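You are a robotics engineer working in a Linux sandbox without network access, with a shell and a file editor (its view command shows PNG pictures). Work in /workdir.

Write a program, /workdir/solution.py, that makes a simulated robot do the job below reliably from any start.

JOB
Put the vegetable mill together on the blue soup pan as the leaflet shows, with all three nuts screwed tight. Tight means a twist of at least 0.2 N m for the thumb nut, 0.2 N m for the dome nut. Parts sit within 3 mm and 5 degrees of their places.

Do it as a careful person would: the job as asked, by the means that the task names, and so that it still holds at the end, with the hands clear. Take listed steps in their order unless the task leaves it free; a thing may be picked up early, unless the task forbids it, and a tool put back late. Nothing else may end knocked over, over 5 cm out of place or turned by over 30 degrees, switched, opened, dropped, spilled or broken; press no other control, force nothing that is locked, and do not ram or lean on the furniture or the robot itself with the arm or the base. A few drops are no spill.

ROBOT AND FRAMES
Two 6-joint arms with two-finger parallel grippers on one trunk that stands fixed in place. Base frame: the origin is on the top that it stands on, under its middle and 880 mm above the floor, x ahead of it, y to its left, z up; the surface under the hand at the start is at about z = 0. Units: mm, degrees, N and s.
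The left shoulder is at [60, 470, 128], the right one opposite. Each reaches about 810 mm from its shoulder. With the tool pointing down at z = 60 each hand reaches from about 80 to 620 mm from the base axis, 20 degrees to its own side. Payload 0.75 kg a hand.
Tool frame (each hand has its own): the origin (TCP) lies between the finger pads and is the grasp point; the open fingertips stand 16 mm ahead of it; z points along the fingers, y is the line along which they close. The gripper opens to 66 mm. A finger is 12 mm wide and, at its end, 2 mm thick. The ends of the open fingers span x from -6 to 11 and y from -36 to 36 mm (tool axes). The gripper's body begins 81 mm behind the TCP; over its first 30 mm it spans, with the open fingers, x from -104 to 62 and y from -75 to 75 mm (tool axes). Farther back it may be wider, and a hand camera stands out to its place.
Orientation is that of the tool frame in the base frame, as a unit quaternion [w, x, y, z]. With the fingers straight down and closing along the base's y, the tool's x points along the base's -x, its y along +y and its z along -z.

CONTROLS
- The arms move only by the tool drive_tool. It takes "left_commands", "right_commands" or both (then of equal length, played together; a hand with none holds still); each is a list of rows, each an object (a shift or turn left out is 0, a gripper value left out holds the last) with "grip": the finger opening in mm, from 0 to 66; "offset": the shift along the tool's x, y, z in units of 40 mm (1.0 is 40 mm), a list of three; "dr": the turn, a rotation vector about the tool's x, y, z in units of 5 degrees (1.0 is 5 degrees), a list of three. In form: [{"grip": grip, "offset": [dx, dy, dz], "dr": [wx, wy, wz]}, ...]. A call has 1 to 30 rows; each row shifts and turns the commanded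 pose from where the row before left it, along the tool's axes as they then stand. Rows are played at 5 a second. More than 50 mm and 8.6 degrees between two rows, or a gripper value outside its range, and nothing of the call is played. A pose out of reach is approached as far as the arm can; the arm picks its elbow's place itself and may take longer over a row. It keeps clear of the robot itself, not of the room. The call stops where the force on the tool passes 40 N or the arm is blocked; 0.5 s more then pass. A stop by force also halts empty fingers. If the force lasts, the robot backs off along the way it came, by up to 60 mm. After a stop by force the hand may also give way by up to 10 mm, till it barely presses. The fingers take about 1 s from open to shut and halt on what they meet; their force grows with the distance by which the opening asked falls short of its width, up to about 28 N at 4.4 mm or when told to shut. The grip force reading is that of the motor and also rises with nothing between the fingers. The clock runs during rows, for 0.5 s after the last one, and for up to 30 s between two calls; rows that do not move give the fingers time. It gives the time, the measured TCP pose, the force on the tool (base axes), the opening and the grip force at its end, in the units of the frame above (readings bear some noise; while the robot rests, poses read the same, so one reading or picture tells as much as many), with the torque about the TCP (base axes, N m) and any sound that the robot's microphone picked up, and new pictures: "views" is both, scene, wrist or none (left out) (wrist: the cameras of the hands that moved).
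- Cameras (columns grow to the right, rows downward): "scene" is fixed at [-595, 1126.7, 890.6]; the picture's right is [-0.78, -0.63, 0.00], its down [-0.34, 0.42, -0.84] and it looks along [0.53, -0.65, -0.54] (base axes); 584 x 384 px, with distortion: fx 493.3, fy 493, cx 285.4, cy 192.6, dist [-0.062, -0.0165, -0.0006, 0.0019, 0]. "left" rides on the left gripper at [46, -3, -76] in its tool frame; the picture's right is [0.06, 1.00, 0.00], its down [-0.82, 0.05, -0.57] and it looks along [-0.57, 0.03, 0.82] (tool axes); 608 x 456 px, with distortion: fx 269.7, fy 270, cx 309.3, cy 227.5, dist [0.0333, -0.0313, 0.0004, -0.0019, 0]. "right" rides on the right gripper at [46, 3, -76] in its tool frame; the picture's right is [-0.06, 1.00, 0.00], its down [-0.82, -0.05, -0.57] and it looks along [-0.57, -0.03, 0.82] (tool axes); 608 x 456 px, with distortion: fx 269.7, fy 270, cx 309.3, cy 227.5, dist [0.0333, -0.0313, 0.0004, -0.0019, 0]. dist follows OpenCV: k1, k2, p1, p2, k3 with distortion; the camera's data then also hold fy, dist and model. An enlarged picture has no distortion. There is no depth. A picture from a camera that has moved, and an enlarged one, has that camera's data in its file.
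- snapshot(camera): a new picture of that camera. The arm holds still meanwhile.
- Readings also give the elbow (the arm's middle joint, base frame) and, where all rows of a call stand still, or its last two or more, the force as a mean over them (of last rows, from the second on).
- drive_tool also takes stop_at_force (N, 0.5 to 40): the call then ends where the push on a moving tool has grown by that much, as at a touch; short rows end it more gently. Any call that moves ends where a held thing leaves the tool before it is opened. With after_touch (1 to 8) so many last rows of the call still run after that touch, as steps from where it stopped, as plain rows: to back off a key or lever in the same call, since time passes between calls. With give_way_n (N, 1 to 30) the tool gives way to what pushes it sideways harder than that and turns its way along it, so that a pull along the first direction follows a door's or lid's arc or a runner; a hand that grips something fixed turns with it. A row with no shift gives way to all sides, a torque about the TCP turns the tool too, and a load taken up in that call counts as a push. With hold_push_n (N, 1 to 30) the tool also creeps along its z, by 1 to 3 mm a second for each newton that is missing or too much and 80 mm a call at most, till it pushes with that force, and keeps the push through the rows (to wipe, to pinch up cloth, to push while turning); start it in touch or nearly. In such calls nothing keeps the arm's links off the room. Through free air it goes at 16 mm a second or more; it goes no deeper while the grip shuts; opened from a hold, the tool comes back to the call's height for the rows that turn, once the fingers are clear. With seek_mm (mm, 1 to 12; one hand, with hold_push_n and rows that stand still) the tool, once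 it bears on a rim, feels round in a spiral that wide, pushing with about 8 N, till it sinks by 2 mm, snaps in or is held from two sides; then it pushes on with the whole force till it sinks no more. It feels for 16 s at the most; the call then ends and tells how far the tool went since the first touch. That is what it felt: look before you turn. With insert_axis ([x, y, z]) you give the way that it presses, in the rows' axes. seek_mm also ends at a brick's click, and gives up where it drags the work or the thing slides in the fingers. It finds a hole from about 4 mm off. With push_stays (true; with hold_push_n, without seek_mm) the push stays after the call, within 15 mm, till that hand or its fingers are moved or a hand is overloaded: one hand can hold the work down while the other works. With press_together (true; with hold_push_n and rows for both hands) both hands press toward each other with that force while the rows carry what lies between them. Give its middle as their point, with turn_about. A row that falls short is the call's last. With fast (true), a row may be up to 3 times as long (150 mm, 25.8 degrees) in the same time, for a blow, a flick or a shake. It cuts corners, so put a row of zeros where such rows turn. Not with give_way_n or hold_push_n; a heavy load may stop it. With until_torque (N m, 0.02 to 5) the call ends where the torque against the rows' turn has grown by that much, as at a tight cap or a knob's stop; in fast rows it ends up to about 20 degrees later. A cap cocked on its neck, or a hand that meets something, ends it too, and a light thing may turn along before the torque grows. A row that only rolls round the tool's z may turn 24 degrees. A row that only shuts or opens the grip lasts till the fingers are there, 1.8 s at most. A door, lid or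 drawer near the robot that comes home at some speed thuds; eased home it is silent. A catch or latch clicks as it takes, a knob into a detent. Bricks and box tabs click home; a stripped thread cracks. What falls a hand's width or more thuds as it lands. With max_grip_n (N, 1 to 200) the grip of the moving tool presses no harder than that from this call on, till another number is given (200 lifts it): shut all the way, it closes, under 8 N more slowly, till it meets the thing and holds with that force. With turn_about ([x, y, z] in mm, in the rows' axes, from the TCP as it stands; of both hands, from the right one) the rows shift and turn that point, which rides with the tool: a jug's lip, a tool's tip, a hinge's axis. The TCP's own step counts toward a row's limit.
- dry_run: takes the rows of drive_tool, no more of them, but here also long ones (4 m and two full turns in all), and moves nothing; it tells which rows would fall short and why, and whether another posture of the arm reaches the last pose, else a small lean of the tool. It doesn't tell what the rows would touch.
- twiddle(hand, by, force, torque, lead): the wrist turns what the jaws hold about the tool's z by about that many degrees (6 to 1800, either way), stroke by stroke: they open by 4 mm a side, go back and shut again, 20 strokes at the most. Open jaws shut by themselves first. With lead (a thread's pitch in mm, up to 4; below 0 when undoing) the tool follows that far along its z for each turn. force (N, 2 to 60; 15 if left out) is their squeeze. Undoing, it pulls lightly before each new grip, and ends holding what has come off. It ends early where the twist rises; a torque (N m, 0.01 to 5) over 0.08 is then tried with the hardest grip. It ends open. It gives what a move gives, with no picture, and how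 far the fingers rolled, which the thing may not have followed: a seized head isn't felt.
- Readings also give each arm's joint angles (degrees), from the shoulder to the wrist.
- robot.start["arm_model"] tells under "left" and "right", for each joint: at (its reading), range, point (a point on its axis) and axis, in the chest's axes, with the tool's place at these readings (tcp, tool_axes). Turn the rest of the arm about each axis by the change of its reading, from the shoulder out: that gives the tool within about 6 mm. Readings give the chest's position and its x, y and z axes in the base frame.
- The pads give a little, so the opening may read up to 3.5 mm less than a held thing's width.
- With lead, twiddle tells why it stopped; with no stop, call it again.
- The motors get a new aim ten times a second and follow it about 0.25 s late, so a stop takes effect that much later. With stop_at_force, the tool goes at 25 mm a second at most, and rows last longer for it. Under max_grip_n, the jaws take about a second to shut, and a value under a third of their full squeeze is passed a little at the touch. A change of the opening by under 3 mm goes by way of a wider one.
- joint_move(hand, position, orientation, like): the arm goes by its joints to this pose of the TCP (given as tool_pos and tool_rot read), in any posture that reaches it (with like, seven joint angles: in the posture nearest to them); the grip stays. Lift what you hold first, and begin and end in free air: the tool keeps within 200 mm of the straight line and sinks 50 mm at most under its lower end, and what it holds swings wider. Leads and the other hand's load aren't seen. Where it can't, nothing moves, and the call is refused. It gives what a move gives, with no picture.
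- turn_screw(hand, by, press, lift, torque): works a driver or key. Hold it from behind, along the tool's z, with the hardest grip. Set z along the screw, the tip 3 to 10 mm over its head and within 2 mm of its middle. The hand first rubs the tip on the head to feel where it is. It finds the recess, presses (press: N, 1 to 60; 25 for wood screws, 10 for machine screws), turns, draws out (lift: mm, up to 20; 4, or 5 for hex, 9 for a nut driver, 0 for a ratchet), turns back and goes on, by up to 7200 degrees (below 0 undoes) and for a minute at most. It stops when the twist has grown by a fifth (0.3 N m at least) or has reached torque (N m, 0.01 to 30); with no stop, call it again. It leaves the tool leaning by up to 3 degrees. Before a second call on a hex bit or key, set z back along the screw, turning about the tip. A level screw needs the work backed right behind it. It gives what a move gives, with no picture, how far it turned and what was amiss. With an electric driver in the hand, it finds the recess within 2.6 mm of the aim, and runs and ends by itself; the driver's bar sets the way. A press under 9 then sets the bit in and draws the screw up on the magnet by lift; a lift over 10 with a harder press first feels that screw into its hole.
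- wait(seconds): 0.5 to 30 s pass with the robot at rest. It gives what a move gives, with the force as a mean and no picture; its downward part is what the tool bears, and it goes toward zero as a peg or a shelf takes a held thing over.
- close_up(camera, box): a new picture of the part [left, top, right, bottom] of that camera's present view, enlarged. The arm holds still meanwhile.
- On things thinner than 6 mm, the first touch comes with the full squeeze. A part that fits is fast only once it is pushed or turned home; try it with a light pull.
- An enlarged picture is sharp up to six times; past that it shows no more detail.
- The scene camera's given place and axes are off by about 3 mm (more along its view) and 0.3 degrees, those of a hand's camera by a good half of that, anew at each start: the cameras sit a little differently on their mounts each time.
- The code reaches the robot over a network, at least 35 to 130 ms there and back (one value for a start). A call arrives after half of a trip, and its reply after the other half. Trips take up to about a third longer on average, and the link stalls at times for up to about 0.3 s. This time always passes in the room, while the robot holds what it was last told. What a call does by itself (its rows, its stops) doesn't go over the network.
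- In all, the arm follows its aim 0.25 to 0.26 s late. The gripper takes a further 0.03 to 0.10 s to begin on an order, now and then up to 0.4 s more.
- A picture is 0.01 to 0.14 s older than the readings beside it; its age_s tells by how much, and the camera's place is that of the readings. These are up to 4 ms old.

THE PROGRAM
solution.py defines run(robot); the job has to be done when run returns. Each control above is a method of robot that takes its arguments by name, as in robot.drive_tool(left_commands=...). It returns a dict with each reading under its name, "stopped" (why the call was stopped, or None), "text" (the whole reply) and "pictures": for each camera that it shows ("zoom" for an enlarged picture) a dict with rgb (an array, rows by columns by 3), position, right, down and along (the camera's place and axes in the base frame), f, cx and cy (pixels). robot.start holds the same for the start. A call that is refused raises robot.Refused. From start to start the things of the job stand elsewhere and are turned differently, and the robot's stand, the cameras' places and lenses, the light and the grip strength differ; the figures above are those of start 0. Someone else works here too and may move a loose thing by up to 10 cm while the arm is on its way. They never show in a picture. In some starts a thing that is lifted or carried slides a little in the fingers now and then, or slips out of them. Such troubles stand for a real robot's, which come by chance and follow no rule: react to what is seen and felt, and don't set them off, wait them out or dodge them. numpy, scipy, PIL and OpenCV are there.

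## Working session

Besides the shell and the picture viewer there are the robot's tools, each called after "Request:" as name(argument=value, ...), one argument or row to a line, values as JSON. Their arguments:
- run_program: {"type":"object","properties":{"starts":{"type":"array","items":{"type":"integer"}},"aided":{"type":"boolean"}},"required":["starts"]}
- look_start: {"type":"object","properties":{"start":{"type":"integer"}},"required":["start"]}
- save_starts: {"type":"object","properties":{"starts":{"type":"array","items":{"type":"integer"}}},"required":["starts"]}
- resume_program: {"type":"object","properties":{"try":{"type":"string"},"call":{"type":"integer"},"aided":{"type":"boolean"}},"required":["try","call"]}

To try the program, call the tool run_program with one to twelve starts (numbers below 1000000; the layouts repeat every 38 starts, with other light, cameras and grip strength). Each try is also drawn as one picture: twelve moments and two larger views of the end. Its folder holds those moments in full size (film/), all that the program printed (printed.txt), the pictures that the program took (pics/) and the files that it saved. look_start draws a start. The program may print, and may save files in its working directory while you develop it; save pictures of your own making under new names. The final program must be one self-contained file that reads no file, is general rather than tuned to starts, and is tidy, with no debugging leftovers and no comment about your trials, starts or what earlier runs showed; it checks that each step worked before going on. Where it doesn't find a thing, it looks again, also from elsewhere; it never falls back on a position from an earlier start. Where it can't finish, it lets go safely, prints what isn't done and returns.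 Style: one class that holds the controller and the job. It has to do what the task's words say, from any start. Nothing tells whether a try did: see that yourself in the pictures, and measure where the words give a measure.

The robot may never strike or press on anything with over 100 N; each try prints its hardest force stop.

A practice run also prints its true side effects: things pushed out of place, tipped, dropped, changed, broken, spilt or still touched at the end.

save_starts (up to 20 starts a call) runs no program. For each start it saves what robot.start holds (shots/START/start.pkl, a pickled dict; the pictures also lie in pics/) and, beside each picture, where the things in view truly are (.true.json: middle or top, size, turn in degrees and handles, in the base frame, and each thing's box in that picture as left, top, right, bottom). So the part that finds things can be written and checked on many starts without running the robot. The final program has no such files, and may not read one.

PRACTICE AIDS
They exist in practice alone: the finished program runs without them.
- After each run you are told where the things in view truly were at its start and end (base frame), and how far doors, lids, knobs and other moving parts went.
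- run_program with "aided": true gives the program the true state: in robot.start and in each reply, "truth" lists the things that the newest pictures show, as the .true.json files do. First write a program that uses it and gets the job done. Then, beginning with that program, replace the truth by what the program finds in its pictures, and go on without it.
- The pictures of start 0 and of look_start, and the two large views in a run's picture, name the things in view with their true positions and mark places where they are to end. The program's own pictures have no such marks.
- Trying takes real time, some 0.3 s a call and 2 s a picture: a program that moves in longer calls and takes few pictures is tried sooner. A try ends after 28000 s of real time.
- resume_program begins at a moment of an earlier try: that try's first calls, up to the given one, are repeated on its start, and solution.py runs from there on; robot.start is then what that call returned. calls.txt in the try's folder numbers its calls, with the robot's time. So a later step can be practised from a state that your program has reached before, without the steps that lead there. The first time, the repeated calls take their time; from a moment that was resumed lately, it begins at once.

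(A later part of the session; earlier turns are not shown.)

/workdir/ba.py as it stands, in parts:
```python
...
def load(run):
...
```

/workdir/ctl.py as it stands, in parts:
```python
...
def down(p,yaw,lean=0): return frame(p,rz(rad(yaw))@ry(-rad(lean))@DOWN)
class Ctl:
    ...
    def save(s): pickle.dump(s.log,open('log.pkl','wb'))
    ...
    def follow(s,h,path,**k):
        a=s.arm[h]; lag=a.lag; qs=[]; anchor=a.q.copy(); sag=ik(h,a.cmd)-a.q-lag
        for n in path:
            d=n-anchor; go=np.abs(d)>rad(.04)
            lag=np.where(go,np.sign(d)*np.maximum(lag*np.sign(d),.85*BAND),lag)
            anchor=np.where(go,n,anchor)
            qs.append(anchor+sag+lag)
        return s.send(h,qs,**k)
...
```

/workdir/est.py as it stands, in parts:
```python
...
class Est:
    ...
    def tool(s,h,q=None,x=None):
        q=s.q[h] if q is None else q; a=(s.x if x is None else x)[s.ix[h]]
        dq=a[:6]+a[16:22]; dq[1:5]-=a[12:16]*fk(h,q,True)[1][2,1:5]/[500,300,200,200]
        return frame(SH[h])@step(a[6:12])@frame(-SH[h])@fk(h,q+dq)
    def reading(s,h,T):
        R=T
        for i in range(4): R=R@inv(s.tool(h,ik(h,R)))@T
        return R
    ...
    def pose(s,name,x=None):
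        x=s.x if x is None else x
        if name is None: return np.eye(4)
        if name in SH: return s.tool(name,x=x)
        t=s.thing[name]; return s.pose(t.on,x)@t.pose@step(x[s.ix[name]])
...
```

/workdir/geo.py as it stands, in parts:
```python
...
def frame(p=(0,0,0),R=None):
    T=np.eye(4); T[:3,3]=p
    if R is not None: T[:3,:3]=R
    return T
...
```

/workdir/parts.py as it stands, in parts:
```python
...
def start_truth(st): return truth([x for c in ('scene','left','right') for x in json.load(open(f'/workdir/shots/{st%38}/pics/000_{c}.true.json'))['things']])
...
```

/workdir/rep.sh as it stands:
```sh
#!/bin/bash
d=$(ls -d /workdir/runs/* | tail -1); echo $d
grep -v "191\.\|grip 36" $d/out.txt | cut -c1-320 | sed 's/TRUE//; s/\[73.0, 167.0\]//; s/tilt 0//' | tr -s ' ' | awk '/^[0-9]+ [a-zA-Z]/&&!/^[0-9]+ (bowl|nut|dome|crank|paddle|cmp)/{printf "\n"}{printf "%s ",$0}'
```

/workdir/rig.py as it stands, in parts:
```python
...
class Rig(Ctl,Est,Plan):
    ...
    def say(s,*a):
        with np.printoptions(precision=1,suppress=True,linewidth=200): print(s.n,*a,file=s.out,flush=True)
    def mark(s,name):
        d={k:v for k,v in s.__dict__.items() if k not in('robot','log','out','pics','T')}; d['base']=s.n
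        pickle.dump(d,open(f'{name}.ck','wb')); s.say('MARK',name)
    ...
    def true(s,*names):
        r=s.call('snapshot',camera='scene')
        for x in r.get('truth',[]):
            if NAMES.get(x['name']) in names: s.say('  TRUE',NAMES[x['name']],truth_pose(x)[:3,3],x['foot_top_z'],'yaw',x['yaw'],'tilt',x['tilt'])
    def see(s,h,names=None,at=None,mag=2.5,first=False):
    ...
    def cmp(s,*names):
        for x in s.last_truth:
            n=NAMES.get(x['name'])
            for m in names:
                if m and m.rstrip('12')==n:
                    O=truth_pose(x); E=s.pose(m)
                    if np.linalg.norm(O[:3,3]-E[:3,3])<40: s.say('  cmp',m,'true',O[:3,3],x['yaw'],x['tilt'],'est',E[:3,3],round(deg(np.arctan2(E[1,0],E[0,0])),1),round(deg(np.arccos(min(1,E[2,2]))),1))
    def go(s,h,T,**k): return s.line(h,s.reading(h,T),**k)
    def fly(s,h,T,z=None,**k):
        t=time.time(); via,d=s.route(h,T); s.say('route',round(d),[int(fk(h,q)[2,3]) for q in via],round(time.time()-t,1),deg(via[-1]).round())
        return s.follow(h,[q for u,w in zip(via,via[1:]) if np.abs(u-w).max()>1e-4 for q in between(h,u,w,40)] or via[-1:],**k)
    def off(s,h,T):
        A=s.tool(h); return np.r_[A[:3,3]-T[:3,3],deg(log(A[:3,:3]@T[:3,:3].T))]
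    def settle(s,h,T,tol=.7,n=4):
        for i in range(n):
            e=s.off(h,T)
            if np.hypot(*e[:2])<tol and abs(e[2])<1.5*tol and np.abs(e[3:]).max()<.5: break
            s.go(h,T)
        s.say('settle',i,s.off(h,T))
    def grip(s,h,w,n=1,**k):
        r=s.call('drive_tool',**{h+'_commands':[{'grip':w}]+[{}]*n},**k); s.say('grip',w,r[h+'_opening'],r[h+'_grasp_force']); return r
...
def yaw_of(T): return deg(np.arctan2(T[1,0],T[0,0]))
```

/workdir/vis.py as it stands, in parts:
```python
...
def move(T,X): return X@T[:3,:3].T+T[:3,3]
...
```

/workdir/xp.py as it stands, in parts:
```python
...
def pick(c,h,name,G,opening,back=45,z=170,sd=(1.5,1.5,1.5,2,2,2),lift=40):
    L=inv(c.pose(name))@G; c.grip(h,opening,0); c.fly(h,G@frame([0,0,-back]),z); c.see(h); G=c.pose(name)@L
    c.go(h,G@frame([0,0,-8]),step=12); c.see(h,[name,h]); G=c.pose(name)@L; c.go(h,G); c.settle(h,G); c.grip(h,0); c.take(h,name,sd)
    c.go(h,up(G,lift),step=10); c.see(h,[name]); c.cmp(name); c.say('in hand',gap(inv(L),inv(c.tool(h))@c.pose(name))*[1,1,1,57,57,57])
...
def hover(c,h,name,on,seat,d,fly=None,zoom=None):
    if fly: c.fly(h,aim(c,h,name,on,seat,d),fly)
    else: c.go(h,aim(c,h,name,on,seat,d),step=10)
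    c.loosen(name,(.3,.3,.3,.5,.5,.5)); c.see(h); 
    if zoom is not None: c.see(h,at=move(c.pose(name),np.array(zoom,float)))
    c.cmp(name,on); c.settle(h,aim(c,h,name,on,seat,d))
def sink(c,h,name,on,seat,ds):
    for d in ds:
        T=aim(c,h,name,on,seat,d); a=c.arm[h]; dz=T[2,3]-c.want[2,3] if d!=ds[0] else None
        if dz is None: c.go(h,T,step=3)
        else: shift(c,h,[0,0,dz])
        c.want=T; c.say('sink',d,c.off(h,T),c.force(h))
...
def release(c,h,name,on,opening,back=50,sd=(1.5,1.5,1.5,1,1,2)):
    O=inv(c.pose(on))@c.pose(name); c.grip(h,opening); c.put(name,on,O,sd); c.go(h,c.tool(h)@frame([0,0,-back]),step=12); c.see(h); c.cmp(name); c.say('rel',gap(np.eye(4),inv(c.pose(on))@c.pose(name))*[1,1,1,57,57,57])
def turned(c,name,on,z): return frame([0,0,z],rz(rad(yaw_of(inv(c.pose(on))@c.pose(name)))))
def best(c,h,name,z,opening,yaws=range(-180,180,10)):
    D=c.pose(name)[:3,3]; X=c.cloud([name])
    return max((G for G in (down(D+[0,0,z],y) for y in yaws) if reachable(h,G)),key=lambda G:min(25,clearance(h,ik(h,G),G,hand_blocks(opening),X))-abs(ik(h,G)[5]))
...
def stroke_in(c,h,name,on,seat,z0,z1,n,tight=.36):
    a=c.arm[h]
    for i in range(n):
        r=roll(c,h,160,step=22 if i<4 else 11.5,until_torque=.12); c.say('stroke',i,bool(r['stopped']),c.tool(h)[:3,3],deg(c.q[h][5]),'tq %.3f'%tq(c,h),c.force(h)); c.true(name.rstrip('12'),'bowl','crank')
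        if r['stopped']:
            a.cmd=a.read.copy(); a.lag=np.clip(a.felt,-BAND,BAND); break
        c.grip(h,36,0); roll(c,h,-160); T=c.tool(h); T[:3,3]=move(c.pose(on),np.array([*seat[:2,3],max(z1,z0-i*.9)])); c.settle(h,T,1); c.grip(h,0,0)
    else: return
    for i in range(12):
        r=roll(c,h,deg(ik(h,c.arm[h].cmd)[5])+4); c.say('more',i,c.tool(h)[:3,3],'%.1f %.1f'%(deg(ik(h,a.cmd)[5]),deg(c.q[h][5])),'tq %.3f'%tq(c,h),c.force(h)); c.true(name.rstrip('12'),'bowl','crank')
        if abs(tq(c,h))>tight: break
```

```bash
cd /workdir; ./rep.sh | grep -v "settle\|grip 0" | cut -c1-260
```

```text
/workdir/runs/026_start0
397 -0.3464427697192884 
398 grip 40 40.1 0.1 
400 see l [-0.2 0.9 0.6] bowl:0.57/1.5 bar:0.78/3.8 paddle:0.65/3.1 nut1:0.76/1.4 leaflet:0.21/2.2 board:0.87/0.9 disc:0.41/1.0 pan:0.77/2.7 400 cmp bowl true [359.2 219.9 73. ] -94.0 0 est [359.3 221.3 73.7] -93.5 0.1 
401 grip 44 44.0 0.2 
401 route 29 [216, 216, 229, 139, 64] 0.2 [-75. 31. 77. 1. 74. -73.] 
403 see l [-0.5 0.3 0.9] nut2:0.79/1.0 board:0.74/0.8 dome:0.66/4.2 
405 see l [-0.2 0.1 -0.1] nut2:0.78/0.3 left:0.81/1.9 
413 see l [-0. 0. 0.] nut2:0.76/0.7 
413 in hand [-0.1 0.2 -1.5 0.1 -0.2 0.5] 
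413 route 35 [55, 130, 220, 219, 219] 0.1 [-51. 22. 62. 1. 97. -20.] 
415 see l [-0.1 0.2 0.7] bar:0.78/1.3 board:0.64/0.9 bowl:0.66/1.9 paddle:0.65/2.6 nut2:0.70/0.5 disc:0.59/2.4 spring:0.75/1.5 pan:0.32/4.2 415 cmp bowl true [359.2 219.9 73. ] -94.0 0 est [359.2 221.3 73.7] -93.5 0.1 415 cmp nut2 true [350. 111. 200.] -9.0 1 
421 see l [0.2 0.3 0.1] board:0.66/0.9 bar:0.77/1.2 nut2:0.72/0.2 bowl:0.68/1.1 disc:0.59/1.9 paddle:0.64/2.4 spring:0.79/1.0 pan:0.24/2.2 
422 see l [-0. -0.1 -0. ] nut2:0.61/1.0 board:0.88/0.9 bar:0.73/0.9 bowl:0.88/1.9 pan:0.22/1.4 422 cmp bowl true [359.2 219.9 73. ] -94.0 0 est [359.2 221.3 73.8] -93.6 0.0 422 cmp nut2 true [352. 113. 175.] -9.0 1 est [352.4 113.9 176.3] -9.4 0.4 
424 sink 3 [-0.2 -0.2 0.1 -0.3 -0. -0.3] [ 5.9 -8. 2.7] 
425 sink 0 [-0. -0.1 -0.1 -0.3 -0. -0.3] [ 8. -9.9 4. ] 
426 sink -3 [ 0.1 -0.2 0.8 -0.3 -0.1 -0.3] [ 7. -9.1 3.8] 
427 sink -6 [-0.3 -0.3 0.1 -0.3 -0.1 -0.3] [ 7.6 -11.1 4. ] 
428 sink -8 [-0.3 -0.3 2.1 -0.4 -0.2 -0.3] [ 6.8 -10.3 5.8] 429 nut [366. 328. 155.] [155.0, 171.0] yaw 18.0  429 nut [352. 113. 161.] [161.0, 177.0] yaw -10.0  
430 stroke 0 False [351.8 113.8 183.5] 158.77399234611397 tq -0.037 [ 3.9 -4.7 -1.1] 431 bowl [360.2 220.7 73. ] yaw -93.0  431 crank [ 68.9 -43.7 0. ] [0.0, 50.0] yaw -55.0  431 nut [366. 328. 155.] [155.0, 171.0] yaw 18.0  431 nut [353. 113. 160.] [160.0, 17
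437 stroke 1 False [351.4 113.3 181.5] 158.50507510975862 tq -0.017 [ 1.2 -3.1 5.8] 438 bowl [359.2 220.9 73. ] yaw -94.0  438 crank [ 68.9 -43.7 0. ] [0.0, 50.0] yaw -55.0  438 nut [366. 329. 155.] [155.0, 171.0] yaw 18.0  438 nut [352. 113. 160.] [160.0, 176
444 stroke 2 False [351.7 113.7 179.1] 158.37480553717072 tq -0.052 [-2.5 1.8 -0.3] 445 bowl [359.2 220.9 73. ] yaw -94.0  445 crank [ 68.9 -43.7 0. ] [0.0, 50.0] yaw -55.0  445 nut [366. 329. 155.] [155.0, 171.0] yaw 18.0  445 nut [352. 114. 159.] [159.0, 175
451 stroke 3 False [352.1 113.3 180.4] 158.54809585166058 tq -0.054 [ 3. -5.1 4.7] 452 bowl [359.2 220.9 73. ] yaw -94.0  452 crank [ 68.9 -43.7 0. ] [0.0, 50.0] yaw -55.0  452 nut [366. 329. 155.] [155.0, 171.0] yaw 18.0  452 nut [352. 114. 158.] [158.0, 174.
460 stroke 4 False [351.5 113.8 180.2] 158.81463919021022 tq -0.042 [ 8.7 -13.2 4. ] 461 bowl [359.2 220.9 73. ] [73.0, 168.0] yaw -94.0  461 crank [ 68.9 -43.7 0. ] [0.0, 50.0] yaw -55.0  461 nut [366. 329. 155.] [155.0, 171.0] yaw 17.0  461 nut [352. 114. 15
467 stroke 5 False [352.7 113.7 176.3] 158.86188582306346 tq -0.025 [ 1.6 -4.9 11.2] 468 bowl [360.2 220.9 73. ] yaw -94.0  468 crank [ 68.9 -43.7 0. ] [0.0, 50.0] yaw -55.0  468 nut [366. 329. 155.] [155.0, 171.0] yaw 18.0  468 nut [353. 114. 156.] [156.0, 17
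476 stroke 6 False [353.6 113.5 176.2] 158.7974176973008 tq -0.045 [ 5.8 -8. 1. ] 477 bowl [360.2 221.7 73. ] [73.0, 168.0] yaw -93.0  477 crank [ 68.9 -43.7 0. ] [0.0, 50.0] yaw -55.0  477 nut [366. 330. 155.] [155.0, 171.0] yaw 18.0  477 nut [353. 114. 156.]
485 stroke 7 True [351.9 113.8 177.2] -60.67037774834442 tq 0.131 [ 4.1 -3.8 0.1] 486 bowl [359.2 220.9 73. ] [73.0, 168.0] yaw -94.0  486 crank [ 68.9 -43.7 0. ] [0.0, 50.0] yaw -55.0  486 nut [366. 329. 155.] [155.0, 171.0] yaw 18.0  486 nut [352. 113. 155.]
487 more 0 [351.9 113.7 177.2] -56.7 -59.1 tq -0.183 [-0.7 0.3 -0.5] 488 bowl [359.2 220.9 73. ] yaw -94.0  488 crank [ 68.9 -43.7 0. ] [0.0, 50.0] yaw -55.0  488 nut [366. 329. 155.] [155.0, 171.0] yaw 18.0  488 nut [351. 113. 155.] [155.0, 171.0] yaw -15.0  
489 more 1 [351.6 114. 177.2] -52.7 -54.8 tq -0.230 [-4.2 4.8 -0.2] 490 bowl [361.1 221.1 73. ] [73.0, 168.0] yaw -95.0  490 crank [ 68.9 -43.7 0. ] [0.0, 50.0] yaw -55.0  490 nut [371. 329. 155.] [155.0, 171.0] yaw 16.0  490 nut [351. 114. 155.] [155.0, 171.0
491 more 2 [351.6 114. 177.1] -48.7 -51.0 tq -0.247 [ 0.2 -0.8 -0.1] 492 bowl [361.1 221.1 73. ] [73.0, 168.0] yaw -95.0  492 crank [ 68.9 -43.7 0. ] [0.0, 50.0] yaw -55.0  492 nut [371. 329. 155.] [155.0, 171.0] yaw 16.0  492 nut [351. 114. 155.] [155.0, 171.
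493 more 3 [351.6 113.9 177. ] -44.7 -47.3 tq -0.268 [ 0.2 -1.3 0.2] 494 bowl [361.1 221.1 73. ] yaw -95.0  494 crank [ 68.9 -43.7 0. ] [0.0, 50.0] yaw -55.0  494 nut [371. 329. 155.] [155.0, 171.0] yaw 16.0  494 nut [351. 114. 155.] [155.0, 171.0] yaw -27.0  
495 more 4 [351.5 113.8 176.9] -40.7 -43.1 tq -0.282 [-4.1 2.1 -0.4] 496 bowl [361.1 221.1 73. ] yaw -95.0  496 crank [ 68.9 -43.7 0. ] [0.0, 50.0] yaw -55.0  496 nut [371. 329. 155.] [155.0, 171.0] yaw 16.0  496 nut [351. 114. 155.] [155.0, 171.0] yaw -30.0  
497 more 5 [351.5 113.7 176.8] -36.7 -39.4 tq -0.393 [ 3.1 -4.8 5.3] 498 bowl [361.1 221.1 73. ] yaw -95.0  498 crank [ 68.9 -43.7 0. ] [0.0, 50.0] yaw -55.0  498 nut [371. 329. 155.] [155.0, 171.0] yaw 16.0  498 nut [351. 114. 155.] [155.0, 171.0] yaw -33.0  
499 grip 40 40.1 0.0 
501 see l [0.4 1.3 0.8] bowl:0.65/1.7 paddle:0.75/1.7 bar:0.78/1.2 nut2:0.77/1.3 disc:0.45/1.5 board:0.69/3.4 spring:0.80/1.0 pan:0.23/2.4 501 cmp bowl true [361.1 221.1 73. ] -95.0 0 est [360.9 223. 74.1] -95.0 0.1 
501 route 20 [207, 207, 260, 260] 0.0 [-46. -29. 111. 1. 99. -44.] 
502 MARK n3 
503 grip 44 43.5 0.1 
503 route 21 [270, 270, 90, 90] 0.0 [ 83. 9. 106. -2. 66. 90.] 
505 see r [-0.1 -0.8 -0.4] crank:0.59/1.5 dome:0.59/3.4 board:0.74/4.5 leaflet:0.19/0.4 
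507 see r [ 0.3 -0.2 -0.8] crank:0.69/1.5 right:0.83/1.2 
511 see r [ 0. -0. 0.] crank:0.70/0.6 511 cmp crank true [ 68.9 -42.7 42. ] -55.0 0 est [ 68.7 -42.7 43.6] -54.9 0.4 
511 in hand [ 0. 0.1 3.6 -0.3 0.1 -0.2] 
511 route 3 [85, 85, 53, 53] 0.0 [70. 21. 95. -2. 65. 77.] 
513 see r [-0.7 -0. 0.5] crank:0.73/0.8 board:0.58/1.5 513 cmp crank true [171.9 -7.7 13. ] -55.0 0 est [170.8 -7.5 15.8] -55.4 0.2 
516 sink 3 [-1. -0.9 0.5 0.3 0.1 -0.1] [0.2 2.5 2.5] 
517 sink 0 [-1. -0.8 2.5 0.4 0.1 -0.1] [ 0.4 0.9 10.7] 
518 sink -3 [-0.6 -0.3 5.5 0.6 -0. -0.1] [ 0.3 -0.2 11. ] 
519 grip 44 44.4 0.0 
521 see r [ 0.5 -0.1 -0.1] crank:0.75/0.6 board:0.58/1.2 521 cmp crank true [170.9 -9.7 0. ] -55.0 0 est [169.5 -9.6 2.4] -54.9 0.5 
521 rel [169.5 -9.6 2.4 0.4 0.3 -54.6] 
521 route 14 [84, 84, 261, 261] 0.0 [ 49. -12. 97. -2. 96. 46.] 
522 MARK t4 
523 grip 40 40.1 0.1 
523 route 29 [261, 261, 63, 63] 0.0 [-76. 36. 67. 1. 78. -20.] 
525 see l [-0. -0.2 -0.8] crank:0.82/1.1 board:0.67/1.4 
527 see l [-0.2 0.5 0.1] crank:0.73/1.3 left:0.81/1.9 
531 see l [-0. 0. -0.] crank:0.70/0.4 531 cmp crank true [169.9 -8.7 39. ] -55.0 1 est [168.9 -8.4 41.2] -55.1 1.0 
531 in hand [ 0.9 0. 0.3 -0. 0.3 0. ] 
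531 route 28 [57, 157, 247, 228, 228] 0.2 [-37. 6. 82. 1. 93. -90.] 
533 see l [0.1 1. 0.2] bowl:0.72/1.5 crank:0.67/0.7 disc:0.65/1.0 paddle:0.85/2.1 bar:0.76/2.2 board:0.60/1.7 533 cmp paddle true [361. 221. 81.] 54.0 0 est [360.8 223.2 80.9] 54.7 0.2 533 cmp crank true [354.4 221.1 212. ] 54.0 1 est [354.9 222.1 214.2] 54.8 
537 see l [ 0. 0.4 -0. ] bowl:0.67/0.8 crank:0.70/1.6 disc:0.63/0.7 paddle:0.85/2.8 bar:0.82/1.8 
538 see l [ 0.1 -0.1 0.1] crank:0.66/1.2 disc:0.59/2.7 bowl:0.52/0.8 paddle:0.79/2.8 bar:0.83/0.8 538 cmp paddle true [361. 221. 81.] 54.0 0 est [360.8 223.1 80.9] 54.8 0.2 538 cmp crank true [360.4 223.1 184. ] 54.0 1 est [360.5 224.5 185.6] 54.4 1.0 
542 MARK c0 
543 sink 20 [-0.5 1.5 -0.6 0.1 0.1 -0.4] [ 2.7 -1.6 3.4] 
544 sink 14 [-0.9 0.9 -1.5 0.1 -0.1 -0.2] [ 2.8 -0.5 3. ] 
545 sink 11 [-0.8 0.6 0.1 -0. -0.1 -0.2] [ 2.1 -0.8 2.7] 
546 sink 8 [-0.8 -0.6 1.7 -0.2 -0.3 -0.2] [ 1.9 -0.9 2.7] 
547 sink 5 [-1. -0.2 1.1 -0.2 -0.4 -0.3] [ 1.9 -2.1 3.4] 
548 sink 2 [-0.8 -0.8 0.6 -0.2 -0.4 -0.3] [ 2. -1.1 2.9] 
549 sink 0 [-0.9 -0.4 0.7 -0.2 -0.4 -0.3] [ 4. -2.9 5.2] 
550 sink -3 [-0.6 -0.8 2.4 -0.2 -0.6 -0.3] [ 5. -3.4 12.3] 551 paddle [361. 221. 81.] [81.0, 181.0] yaw 54.0  551 crank [360.9 221.7 157. ] [157.0, 208.0] yaw 55.0 tilt 1 
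```

```bash
cd /workdir; cp runs/026_start0/c0.ck ck/c0.pkl; cp runs/026_start0/n3.ck ck/n3.pkl; cat > solution.py <<'E'
import sys; sys.path.insert(0,'/workdir')
from xp import *
def run(robot):
    c=Rig(robot,'c0')
    try: job(c)
    finally: c.save()
def job(c):
    h='left'; n='crank'; seat=frame([0,0,78.5],rz(rad(0)))
    sink(c,h,n,'paddle',seat,(20,14,11,8,5,2,0,-2)); release(c,h,n,'paddle',40); c.true('crank','paddle')
    n='dome'; pick(c,h,n,best(c,h,n,21,44),44); seat=frame([0,0,100])@turned(c,n,'paddle',0)@frame(R=rz(rad(-30-yaw_of(c.tool(h)[:3,:3]@DOWN))))
    hover(c,h,n,'paddle',seat,30,fly=1); hover(c,h,n,'paddle',seat,10,zoom=(0,0,0)); c.mark('d0'); sink(c,h,n,'paddle',seat,(3,0,-3,-6,-8)); c.true('dome')
    stroke_in(c,h,n,'paddle',seat,116,112,12)
E
```

```text
(no output)
```

Request:
resume_program(
  try="026_start0",
  call=542,
  aided=true,
)

```text
start 0: the program ran to its end; ended at 908 s after 129 calls; force stops 0; side effects: mill dome is still touched; picture: runs/027_start0/film.png
truly, at the start (base frame, mm): enamel soup pan middle [360.0, 220.0, 43.0], turned -90.0 degrees; mill bowl middle [313.0, 549.0, 47.0], turned -154.0 degrees; sieve disc middle [288.0, 20.0, 18.0], turned 90.0 degrees; mill paddle middle [432.0, 20.0, 62.0], turned 90.0 degrees; mill spring middle [475.0, -138.0, 29.0], turned 90.0 degrees; cross bar middle [360.0, -83.0, 25.0], turned 0.0 degrees; mill crank middle [88.0, -71.0, 25.0], turned -55.0 degrees; thumb nut middle [428.0, -138.0, 17.0], turned 90.0 degrees; thumb nut middle [380.0, -138.0, 17.0], turned 90.0 degrees; dome nut middle [242.0, -132.0, 19.0], turned -36.0 degrees; mill parts board middle [360.0, -38.0, 13.0], turned -90.0 degrees; switch middle [552.0, -232.0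, 22.0], turned to -7.0 degrees (shut -7.0, open 7.0); vegetable mill leaflet middle [322.0, -421.0, 133.0], turned -96.0 degrees; lid middle [669.0, -220.0, 120.0], turned to -0.0 degrees (shut 0.0, open 88.0); switch middle [614.0, 242.0, 20.0], turned to -7.0 degrees (shut -7.0, open 7.0); reamer middle [670.0, 40.0, 171.0], turned to 0.0 degrees (shut 0.0, open 90.0)
truly, at the end (base frame, mm): enamel soup pan middle [360.0, 220.0, 43.0], turned -90.0 degrees; mill bowl middle [316.0, 230.0, 120.0], turned -102.0 degrees; sieve disc middle [358.0, 221.0, 85.0], turned 84.0 degrees; mill paddle middle [359.0, 221.0, 131.0], turned -124.0 degrees; mill spring middle [360.0, 221.0, 126.0], turned -50.0 degrees; cross bar middle [360.0, 221.0, 151.0], turned 78.0 degrees; mill crank middle [341.0, 193.0, 182.0], turned -124.0 degrees; thumb nut middle [381.0, 327.0, 163.0], turned 10.0 degrees; thumb nut middle [337.0, 115.0, 163.0], turned -39.0 degrees; dome nut middle [361.0, 222.0, 181.0], turned 2.0 degrees; vegetable mill leaflet middle [330.0, -424.0, 133.0], turned -98.0 degrees; switch middle [614.0, 242.0, 20.0], turned to -7.0 degrees (shut -7.0, open 7.0); mill parts board middle [360.0, -38.0, 13.0], turned -90.0 degrees; raclette pan middle [644.0, 314.0, 47.0], turned -90.0 degrees; reamer middle [670.0, 40.0, 171.0], turned to 0.0 degrees (shut 0.0, open 90.0); citrus press middle [641.0, 40.0, 108.0], turned -90.0 degrees
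truly, parts that move: switch turns from -7 (shut) to 7 (open) degrees: -7 at the start, -7 to -7 on the way, -7 at the end; lid turns from 0 (shut) to 88 (open) degrees: -0 at the start, -0 to -0 on the way, -0 at the end; switch turns from -7 (shut) to 7 (open) degrees: -7 at the start, -7 to -7 on the way, -7 at the end; reamer turns from 0 (shut) to 90 (open) degrees: 0 at the start, 0 to 0 on the way, 0 at the end; switch turns from -7 (shut) to 7 (open) degrees: -7 at the start, -7 to -7 on the way, -7 at the end; third upper bench drawer from the left slides from 0 (shut) to 405 (open) mm: 0 at the start, 0 to 0 on the way, 0 at the end; third lower bench drawer from the left slides from 0 (shut) to 405 (open) mm: -0 at the start, -0 to -0 on the way, -0 at the end; fourth upper bench drawer from the left slides from 0 (shut) to 405 (open) mm: 0 at the start, 0 to 0 on the way, 0 at the end
```

```bash
cd /workdir; sed -i 's/grep -v "191\\.\\|grip 36"/grep -v "grip 36\\|TRUE bowl"/' rep.sh; ./rep.sh | grep -v "settle\|grip 0" | cut -c1-260
```

```text
/workdir/runs/027_start0

543 sink 20 [-0.5 0.6 1.2 -0.1 0.1 -0.1] [ 1.3 -0.5 3.6] 
544 sink 14 [-1.1 0.2 0.9 0. -0.2 0. ] [1.1 0. 3.1] 
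545 sink 11 [-1. -0.5 1.6 -0.1 -0.4 0. ] [ 1.5 -0.1 3.2] 
546 sink 8 [-0.9 -1. 2. -0.1 -0.4 0.1] [ 1. -1.3 3. ] 
547 sink 5 [-1.3 -0.5 1. -0.1 -0.4 0.1] [ 2.1 -1.2 3.2] 
548 sink 2 [-1.2 -0.8 1.4 -0.2 -0.4 0.1] [ 2.2 -2.1 3. ] 
549 sink 0 [-1.2 -0.8 2.2 -0.2 -0.4 0.1] [ 2.8 -1.2 3.4] 
550 sink -2 [-1.1 -0.9 2.6 -0.2 -0.6 0.1] [ 2.3 -2.4 8.1] 
551 grip 40 39.8 0.1 
553 see l [0.3 0.9 0. ] bowl:0.70/1.2 crank:0.58/3.2 disc:0.62/0.8 paddle:0.74/1.6 bar:0.83/1.6 nut1:0.88/2.2 553 cmp crank true [363.9 222.7 150. ] 55.0 7 est [361.1 222. 157.9] 54.3 2.4 
553 rel [-1. -0.8 77.1 1.9 1.3 -0.5] 554 paddle [362. 222. 80.] [80.0, 183.0] yaw 55.0 tilt 1 554 crank [363.9 222.7 150. ] [150.0, 210.0] yaw 55.0 tilt 7 
555 grip 44 43.9 0.1 
555 route 30 [228, 228, 226, 136, 61] 0.2 [-81. 21. 93. 1. 67. 1.] 
557 see l [-1. 1.2 0.4] dome:0.60/3.1 board:0.75/2.7 leaflet:0.19/1.0 
559 see l [-0.4 0.5 -0.3] dome:0.63/1.8 left:0.79/1.3 
563 see l [-0. 0. -0.] dome:0.76/2.3 563 cmp dome true [133. 40. 38.] -14.0 0 est [133.3 38.9 35.9] -14.0 3.1 
563 in hand [ 0.8 -1.3 1.4 -3.1 -1.3 0.6] 
563 route 27 [53, 128, 218, 230, 230] 0.2 [-39. 8. 80. 0. 95. -8.] 
565 see l [-0.2 0.7 0.5] bowl:0.77/1.2 nut1:0.79/2.3 bar:0.73/0.6 disc:0.50/1.3 crank:0.71/5.4 dome:0.67/1.9 paddle:0.70/1.3 board:0.42/3.1 565 cmp paddle true [362. 222. 80.] 55.0 1 est [360.5 223. 81. ] 54.8 0.2 565 cmp dome true [352. 225. 215.] 37.0 4 est 
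571 see l [-0.4 0.6 0.1] bowl:0.77/1.1 nut1:0.80/2.2 bar:0.70/0.6 disc:0.55/2.5 crank:0.74/6.1 dome:0.70/0.8 paddle:0.75/1.8 board:0.49/1.5 
572 see l [-0. -0. -0.1] dome:0.66/0.8 crank:0.61/4.6 bar:0.78/1.0 disc:0.45/0.7 paddle:0.69/1.9 572 cmp paddle true [362. 222. 80.] 55.0 1 est [360.5 222.9 81.1] 54.8 0.2 572 cmp dome true [360. 222. 189.] 37.0 4 est [360.7 223.6 187.1] 36.8 0.6 
573 MARK d0 
574 sink 3 [-1.3 -0.2 0.6 -0.2 -0.1 -0.4] [ 0.2 -1.4 4.4] 
575 sink 0 [-1.4 -0.1 -0.1 -0.2 0. -0.4] [ 1.1 -1.8 3.7] 
576 sink -3 [-0.4 -0.7 0.6 -0.2 -0.1 -0.3] [0.1 0.2 3.9] 
577 sink -6 [-0.2 -1.2 3.4 -0.4 -0.2 -0.4] [ 3.4 -2.8 13.5] 
578 sink -8 [ 0.3 -1.8 5.7 -0.4 -0.3 -0.3] [ 3. -2. 18.3] 579 dome [360. 221. 180.] [180.0, 202.0] yaw 36.0 tilt 3 
580 stroke 0 False [360.4 222.6 193.2] 158.12631158870914 tq 0.008 [ 1.6 -1.3 9.8] 581 crank [362.9 221.5 150. ] [150.0, 210.0] yaw 6.0 tilt 7 581 dome [361. 222. 175.] [175.0, 195.0] yaw -130.0 tilt 1 
589 stroke 1 False [360.6 222.6 195.5] 158.15512950219218 tq -0.018 [-3.7 1.7 1.2] 590 crank [362.8 219.5 148. ] [148.0, 210.0] yaw -38.0 tilt 8 590 dome [362. 222. 174.] [174.0, 195.0] yaw -86.0 tilt 2 
598 stroke 2 False [359.7 222.9 193.9] 158.30544290815436 tq -0.045 [-2. 0.8 1.3] 599 crank [363.4 220.2 153. ] [153.0, 210.0] yaw -75.0 tilt 5 599 dome [363. 222. 173.] [173.0, 195.0] yaw -40.0 tilt 3 
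605 stroke 3 False [360.4 221.7 194.5] 158.2553883462082 tq -0.053 [ 3.6 -3.5 8.2] 606 crank [360.4 221.5 155. ] [155.0, 210.0] yaw 167.0 tilt 3 606 dome [362. 221. 173.] [173.0, 194.0] yaw 4.0 tilt 3 
614 stroke 4 False [362.3 222. 193.8] 158.75404781807896 tq -0.044 [-3.9 0.9 -1.4] 615 crank [361.5 223.6 153. ] [153.0, 210.0] yaw 114.0 tilt 5 615 dome [362. 222. 172.] [172.0, 194.0] yaw 49.0 tilt 3 
621 stroke 5 False [360.9 222.5 196.2] 158.64320234141678 tq -0.013 [ 5.4 -4.1 0.7] 622 crank [360.3 222.8 155. ] [155.0, 210.0] yaw 94.0 tilt 3 622 dome [361. 222. 172.] [172.0, 193.0] yaw 94.0 tilt 2 
630 stroke 6 False [360.1 222.7 191.1] 158.7630910138628 tq 0.030 [ 3.8 -3.4 0.5] 631 crank [360. 223.9 153. ] [153.0, 210.0] yaw 136.0 tilt 6 631 dome [361. 222. 171.] [171.0, 193.0] yaw 138.0 tilt 2 
636 stroke 7 False [362.5 222.1 193.5] 158.77842861068393 tq -0.051 [ 2. -0.9 4.3] 637 crank [359.8 222.8 153. ] [153.0, 210.0] yaw -170.0 tilt 5 637 dome [362. 222. 171.] [171.0, 192.0] yaw -178.0 tilt 2 
643 stroke 8 False [362.6 222.3 194.2] 158.90978978524734 tq -0.019 [-1.9 0.9 0.6] 644 crank [363.2 220.1 149. ] [149.0, 210.0] yaw -49.0 tilt 7 644 dome [363. 222. 171.] [171.0, 193.0] yaw -133.0 tilt 2 
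649 stroke 9 False [359.2 221.9 192.2] 158.6387835807014 tq 0.007 [ 4.9 -2.9 -0.8] 650 crank [360.9 221.9 152. ] [152.0, 210.0] yaw 111.0 tilt 6 650 dome [361. 221. 171.] [171.0, 192.0] yaw -87.0 tilt 2 
657 stroke 10 False [359.2 221.7 192.5] 158.80751380656505 tq 0.028 [ 4. -2.4 -1. ] 658 crank [358. 220.6 153. ] [153.0, 210.0] yaw -172.0 tilt 4 658 dome [359. 221. 171.] [171.0, 191.0] yaw -45.0 tilt 1 
665 stroke 11 False [359. 223.2 194.4] 158.9141389588691 tq 0.001 [ 7. -5.4 0.7] 666 crank [358.6 221.6 154. ] [154.0, 209.0] yaw -124.0 tilt 4 666 dome [360. 222. 171.] [171.0, 192.0] yaw 2.0 tilt 1 
```

```bash
cd /workdir; python3 -c "
from parts import *
import pickle
for st in range(38):
    T=start_truth(st); f=lambda n:'%s(%4d,%4d,%4d)'%(n[:3],*T[n][:2,3],np.degrees(np.arctan2(T[n][1,0],T[n][0,0]))) if n in T else n[:3]+'(-)'.ljust(16)
    g=lambda n:'%s(%3d,%4d)'%(n[:2]+n[-1],*T[n][:2,3]) if n in T else n[:3]+'(-)'.ljust(10)
    p=T['pan'][:2,3] if 'pan' in T else np.zeros(2)
    print('%2d'%st,'R%3d L%3d'%(np.linalg.norm(p-SH['right'][:2]),np.linalg.norm(p-SH['left'][:2])),f('pan'),f('bowl'),g('board'),g('disc'),g('crank'),g('nut1'),g('nut2'),g('dome'))
"; python3 -c "
import pickle,json
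s=pickle.load(open('/workdir/shots/0/start.pkl','rb'))
for j in s['arm_model']['right']['joints'] if 'joints' in s['arm_model']['right'] else [s['arm_model']['right']]: print(j)
"
```

```text
 0 R752 L390 pan( 360, 220, -90) bow( 332, 509,-154) bod(360, -38) dic(288,  20) crk( 68, -43) nu1(428,-138) nu2(380,-138) doe(242,-132)
 1 R702 L399 pan( 332, 178, -84) bow( 354, 464,-170) bod(360, -88) dic(288, -30) crk(300,-188) nu1(121,-135) nu2( 83,-202) doe(391,-188)
 2 R742 L366 pan( 330, 222, -92) bow( 332, 494,-163) bod(310, -38) dic(238,  20) crk(115,  37) nu1(378,-138) nu2( 57, -75) doe(224,-134)
 3 R752 L390 pan( 360, 220, -90) bow( 376, 458,-174) bod(360, -38) dic(148, 136) crk(300,-138) nu1(148,  21) nu2(345,   4) doe( 96, -57)
 4 R798 L360 pan( 360, 270, -90) bow( 362, 544,-102) bod(360,  12) dic(288,  70) crk(139, -44) nu1(291, -93) nu2(243,-100) doe(336, -88)
 5 R755 L340 pan( 313, 242,-177) bow( 302, 480, 173) bod(310, -38) dic(238,  20) crk( 25,-204) nu1(287,-135) nu2(385,-137) doe( 53, -88)
 6 R876 L269 pan( 310, 370, -90) bow( 182, 665, -88) bod(310, 112) dic(238, 170) crk(132, 213) nu1(294,  17) nu2(116,  90) doe(112, -44)
 7 R706 L424 pan( 360, 170, -90) bow( 345, 424, 169) bod(360, -88) dic(288, -30) crk( 58,-126) nu1(428,-188) nu2(355,-183) doe(231,-190)
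 8 R798 L360 pan( 360, 270, -90) bow( 386, 513, 175) bod(360,  12) dic(288,  70) crk( 94, -42) nu1(428, -88) nu2(380, -88) doe(236, 229)
 9 R682 L432 pan( 349, 148, 176) bow( 342, 410,-160) bod(360,-138) dic(288, -80) crk(300,-238) nu1(436,-247) nu2(108,-106) doe(126,-234)
10 R828 L291 pan( 310, 320, -90) bow( 300, 559, 180) bod(310,  62) dic(238, 120) crk( 75,  40) nu1(229, -45) nu2(375, -42) doe(286, -38)
11 R752 L390 pan( 360, 220, -90) bow( 350, 459,-177) bod(360, -38) dic(288,  20) crk(300,-138) nu1(170, -53) nu2( 75, -81) doe(193,  59)
12 R661 L460 pan( 360, 120, -90) bow( 382, 369,-171) bod(360,-138) dic(288, -80) crk(300,-238) nu1(175,-134) nu2( 60, -77) doe(336,-238)
13 R818 L341 pan( 353, 294, -87) bow( 354, 559,-163) boa(-)        dic(288,  70) crk(158,  51) nu1(428, -88) nu2(101,   7) doe(207, 250)
14 R775 L389 pan( 374, 239, -92) bow( 388, 600, -12) bod(360, -38) dic(169,  67) crk( 78,-118) nu1(428,-138) nu2(333,   1) doe(294,-127)
15 R798 L360 pan( 360, 270, -90) bow( 349, 505,-178) bod(360,  12) dic(165, 179) crk(300, -88) nu1(428, -88) nu2(380, -88) doe(336, -88)
16 R723 L275 pan( 209, 238,-155) bow( 398, 548, -78) bod(360, -38) dic(288,  20) crk(159,-102) nu1(428,-138) nu2(253,-149) doe(125,  27)
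17 R584 L530 pan( 360,  32, -85) bow( 377, 335,-104) bod(360,-238) dic(288,-180) crk( 53,-147) nu1(428,-338) nu2(176,-288) doe(322,-352)
18 R760 L354 pan( 331, 241, -90) bow( 366, 577,  -1) bod(360, -38) dic(132, 130) crk(300,-138) nu1(388,-154) nu2(157, -82) doe( 84, -66)
19 R891 L287 pan( 333, 379, -87) bow( 217, 676, -97) bod(310, 112) dic(238, 170) crk(148,  39) nu1(378,  12) nu2(330,  12) doe(244,  17)
20 R848 L267 pan( 297, 345,   4) bow( 245, 618,  81) bod(360,  62) dic(288, 120) crk(300, -37) nu1( 88, -85) nut(-)        doe(154, -36)
21 R887 L248 pan( 294, 386,  -3) bow( 209, 654,-167) bod(310, 112) dic(238, 170) crk(250,  12) nu1(378,  12) nu2(108,  51) doe(329,   4)
22 R744 L321 pan( 285, 240,  29) bow( 395, 554,-107) bod(360, -38) dic(288,  20) crk(153, -61) nu1(401,-141) nu2(351,-125) doe(303,-137)
23 R706 L424 pan( 360, 170, -90) bow( 352, 420, 176) bod(360, -88) dic(181,  75) crk( 42,-169) nu1(428,-188) nu2(380,-188) doe(204,-249)
24 R752 L390 pan( 360, 220, -90) bow( 331, 464, 175) bod(360, -38) dic(288,  20) crk(160, -83) nu1(317,-145) nu2(369,-135) doe(219, 122)
25 R813 L288 pan( 299, 308,-173) bow( 308, 575,-161) bod(310,  62) dic(238, 120) crk(250, -37) nu1(378, -38) nu2(302, -45) doe(  3, 134)
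26 R687 L390 pan( 310, 170, -90) bow( 323, 414,-178) bod(310, -88) dic(238, -30) crk(190,-170) nu1(308,-195) nu2( 82,-111) doe(186, 116)
27 R727 L393 pan( 345, 199, -89) bow( 408, 488, -86) bod(360, -88) dic(288, -30) crk(300,-188) nu1(428,-188) nu2(380,-188) doe( 92, -38)
28 R670 L467 pan( 373, 123, -88) bow( 320, 402,-174) bod(360,-138) dic(169, -43) crk(300,-238) nu1(323, -57) nu2(279,-107) doe(161,-198)
29 R684 L375 pan( 291, 174,  -1) bow( 311, 499, -14) bod(310, -88) dic(233, -41) crk(250,-188) nu1(378,-188) nu2(330,-188) doe( 10,-112)
30 R687 L390 pan( 310, 170, -90) bow( 319, 402,-178) bod(310, -88) dic(181, -37) crk(250,-188) nu1(378,-188) nu2(330,-188) doe(286,-188)
31 R752 L390 pan( 360, 220, -90) bow( 331, 493,  89) bod(360, -38) dic(288,  20) crk(151, 135) nu1(271,-135) nu2(380,-138) doe( 88,  -9)
32 R661 L460 pan( 360, 120, -90) bow( 343, 483,  -2) bod(360,-138) dic(288, -80) crk( 47,-107) nu1(167, -83) nu2(380,-238) doe(166,  11)
33 R847 L335 pan( 361, 322, -92) bow( 208, 638,  90) bod(360,  62) dic(288, 120) crk(300, -37) nu1(344, -27) nu2(155, -38) doe(221, 279)
34 R706 L424 pan( 360, 170, -90) bow( 349, 408, 178) bod(360, -88) dic(288, -30) crk(300,-188) nu1(428,-188) nu2(189,-107) doe(174,  51)
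35 R752 L390 pan( 360, 220, -90) bow( 376, 474,-173) bod(360, -38) dic(288,  20) crk(300,-138) nu1(428,-138) nu2(156, -18) doe( 95, -20)
36 R776 L404 pan( 388, 234, 177) bow( 306, 465,-170) bod(360, -38) dic(288,  20) crk(300,-138) nu1(380,-138) nut(-)        doe(184, 121)
37 R661 L460 pan( 360, 120, -90) bow( 336, 368,-177) bod(360,-138) dic(288, -80) crk(300,-238) nu1(141,-238) nu2(423,-243) dom(-)       
{'at': [51.9, 17.24, 0.0, 65.44, 0.0, 98.04, 51.9], 'range': [[-175.0, 175.0], [-104.0, 70.0], [0.0, 0.0], [2.0, 178.0], [-175.0, 175.0], [-105.0, 126.0], [-175.0, 175.0]], 'point': [[60.0, -470.0, -48.0], [60.0, -470.0, 0.0], [60.0, -470.0, 0.0], [150.0, -355.3, 268.9], [272.4, -199.2, 294.4], [333.6, -121.1, 307.1], [332.8, -122.2, 202.4]], 'axis': [[0.0, 0.0, 1.0], [-0.7869, 0.6171, 0.0], [0.0, 0.0, 0.0], [-0.7869, 0.6171, 0.0], [0.612, 0.7805, 0.1274], [-0.7869, 0.6171, 0.0001], [-0.0079, -0.0099, -0.9999]], 'slides': [False, False, False, False, False, False, False], 'tcp': [332.1, -123.1, 107.4], 'tool_axes': [[-1.0, 0.0009, 0.0071], [0.0009, 1.0, -0.0099], [-0.0071, -0.0099, -0.9999]]}
```

```bash
cd /workdir; cat >> xp.py <<'E'
def level(p,az,el): return frame(p,rz(rad(az))@ry(rad(el))@np.array([[0,0,1],[0,-1,0],[1,0,0.]]))
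E
cat > solution.py <<'E'
import sys; sys.path.insert(0,'/workdir')
from xp import *
def run(robot):
    c=Rig(robot,'c0')
    try: job(c)
    finally: c.save()
def job(c):
    h='left'; n='crank'; seat=frame([0,0,78.5],rz(rad(0)))
    sink(c,h,n,'paddle',seat,(20,14,11,8,5,2,0)); O=c.pose('paddle'); T=c.tool(h); A=92; turn=(A-180)-yaw_of(O)
    c.follow(h,[ik(h,c.reading(h,O@frame(R=rz(rad(t)))@inv(O)@T)) for t in np.linspace(0,turn,25)[1:]])
    c.put('paddle','bowl',frame([0,0,8],rz(rad(A-180-yaw_of(c.pose('bowl'))))),(.3,.3,.3,.3,.3,3)); c.true('crank','paddle','bowl')
    release(c,h,n,'paddle',40,sd=(1,1,1,2,5,2)); c.true('crank','paddle','bowl')
    n='dome'; pick(c,h,n,best(c,h,n,22,44),44); c.fly(h,down([200,330,260],0)); c.mark('h0')
    K=lambda: move(c.pose('paddle'),np.array([66.5,0,114])); g='right'; c.grip(g,60,0)
    c.fly(g,level(K(),A,12)@frame([50,0,-70])); c.see(g); c.cmp('crank'); c.say(deg(c.q[g]),c.off(g,level(K(),A,12)))
    c.go(g,level(K(),A,12)@frame([0,0,-35]),step=12); c.see(g); c.say(deg(c.q[g]),c.off(g,level(K(),A,12)))
    c.go(g,level(K(),A,12),step=8); c.settle(g,level(K(),A,12),2); c.see(g); c.grip(g,27); c.true('crank'); c.mark('h1')
    seat=frame([0,0,100])@turned(c,n,'paddle',0)@frame(R=rz(rad(60-yaw_of(c.tool(h)[:3,:3]@DOWN))))
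    hover(c,h,n,'paddle',seat,30,fly=1); hover(c,h,n,'paddle',seat,10,zoom=(0,0,0)); c.mark('d0'); sink(c,h,n,'paddle',seat,(3,0,-3,-6,-8)); c.true('dome')
    stroke_in(c,h,n,'paddle',seat,117,112,12); c.see(g)
E
sed -i "s/c.say('stroke',i,bool(r\['stopped'\]),/c.say('stroke',i,bool(r['stopped']),brief(r)[55:150],c.tool('right')[:3,3],/" xp.py
```

```text
(no output)
```

Request:
resume_program(
  try="026_start0",
  call=542,
  aided=true,
)

```text
start 0: the program ran to its end; ended at 873 s after 136 calls; force stops 0; side effects: mill crank is still touched; mill dome is still touched; picture: runs/028_start0/film.png
truly, at the start (base frame, mm): enamel soup pan middle [360.0, 220.0, 43.0], turned -90.0 degrees; mill bowl middle [313.0, 549.0, 47.0], turned -154.0 degrees; sieve disc middle [288.0, 20.0, 18.0], turned 90.0 degrees; mill paddle middle [432.0, 20.0, 62.0], turned 90.0 degrees; mill spring middle [475.0, -138.0, 29.0], turned 90.0 degrees; cross bar middle [360.0, -83.0, 25.0], turned 0.0 degrees; mill crank middle [88.0, -71.0, 25.0], turned -55.0 degrees; thumb nut middle [428.0, -138.0, 17.0], turned 90.0 degrees; thumb nut middle [380.0, -138.0, 17.0], turned 90.0 degrees; dome nut middle [242.0, -132.0, 19.0], turned -36.0 degrees; mill parts board middle [360.0, -38.0, 13.0], turned -90.0 degrees; switch middle [552.0, -232.0, 22.0], turned to -7.0 degrees (shut -7.0, open 7.0); vegetable mill leaflet middle [322.0, -421.0, 133.0], turned -96.0 degrees; lid middle [669.0, -220.0, 120.0], turned to -0.0 degrees (shut 0.0, open 88.0); switch middle [614.0, 242.0, 20.0], turned to -7.0 degrees (shut -7.0, open 7.0); reamer middle [670.0, 40.0, 171.0], turned to 0.0 degrees (shut 0.0, open 90.0)
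truly, at the end (base frame, mm): enamel soup pan middle [360.0, 220.0, 43.0], turned -90.0 degrees; mill bowl middle [316.0, 226.0, 120.0], turned -96.0 degrees; sieve disc middle [359.0, 220.0, 85.0], turned 88.0 degrees; mill paddle middle [360.0, 221.0, 131.0], turned -110.0 degrees; mill spring middle [360.0, 221.0, 127.0], turned -54.0 degrees; cross bar middle [360.0, 222.0, 151.0], turned 84.0 degrees; mill crank middle [354.0, 191.0, 185.0], turned -104.0 degrees; thumb nut middle [370.0, 329.0, 163.0], turned 16.0 degrees; thumb nut middle [349.0, 114.0, 163.0], turned -34.0 degrees; dome nut middle [362.0, 223.0, 180.0], turned -44.0 degrees; mill parts board middle [360.0, -38.0, 13.0], turned -90.0 degrees; switch middle [614.0, 242.0, 20.0], turned to -7.0 degrees (shut -7.0, open 7.0); reamer middle [670.0, 40.0, 171.0], turned to 0.0 degrees (shut 0.0, open 90.0); raclette pan middle [644.0, 314.0, 47.0], turned -90.0 degrees; citrus press middle [641.0, 40.0, 108.0], turned -90.0 degrees; raclette grill middle [690.0, 370.0, 59.0], turned -90.0 degrees
truly, parts that move: switch turns from -7 (shut) to 7 (open) degrees: -7 at the start, -7 to -7 on the way, -7 at the end; lid turns from 0 (shut) to 88 (open) degrees: -0 at the start, -0 to -0 on the way, -0 at the end; switch turns from -7 (shut) to 7 (open) degrees: -7 at the start, -7 to -7 on the way, -7 at the end; reamer turns from 0 (shut) to 90 (open) degrees: 0 at the start, 0 to 0 on the way, 0 at the end; switch turns from -7 (shut) to 7 (open) degrees: -7 at the start, -7 to -7 on the way, -7 at the end; third upper bench drawer from the left slides from 0 (shut) to 405 (open) mm: 0 at the start, 0 to 0 on the way, 0 at the end; third lower bench drawer from the left slides from 0 (shut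) to 405 (open) mm: -0 at the start, -0 to -0 on the way, -0 at the end; fourth upper bench drawer from the left slides from 0 (shut) to 405 (open) mm: 0 at the start, 0 to 0 on the way, 0 at the end
```

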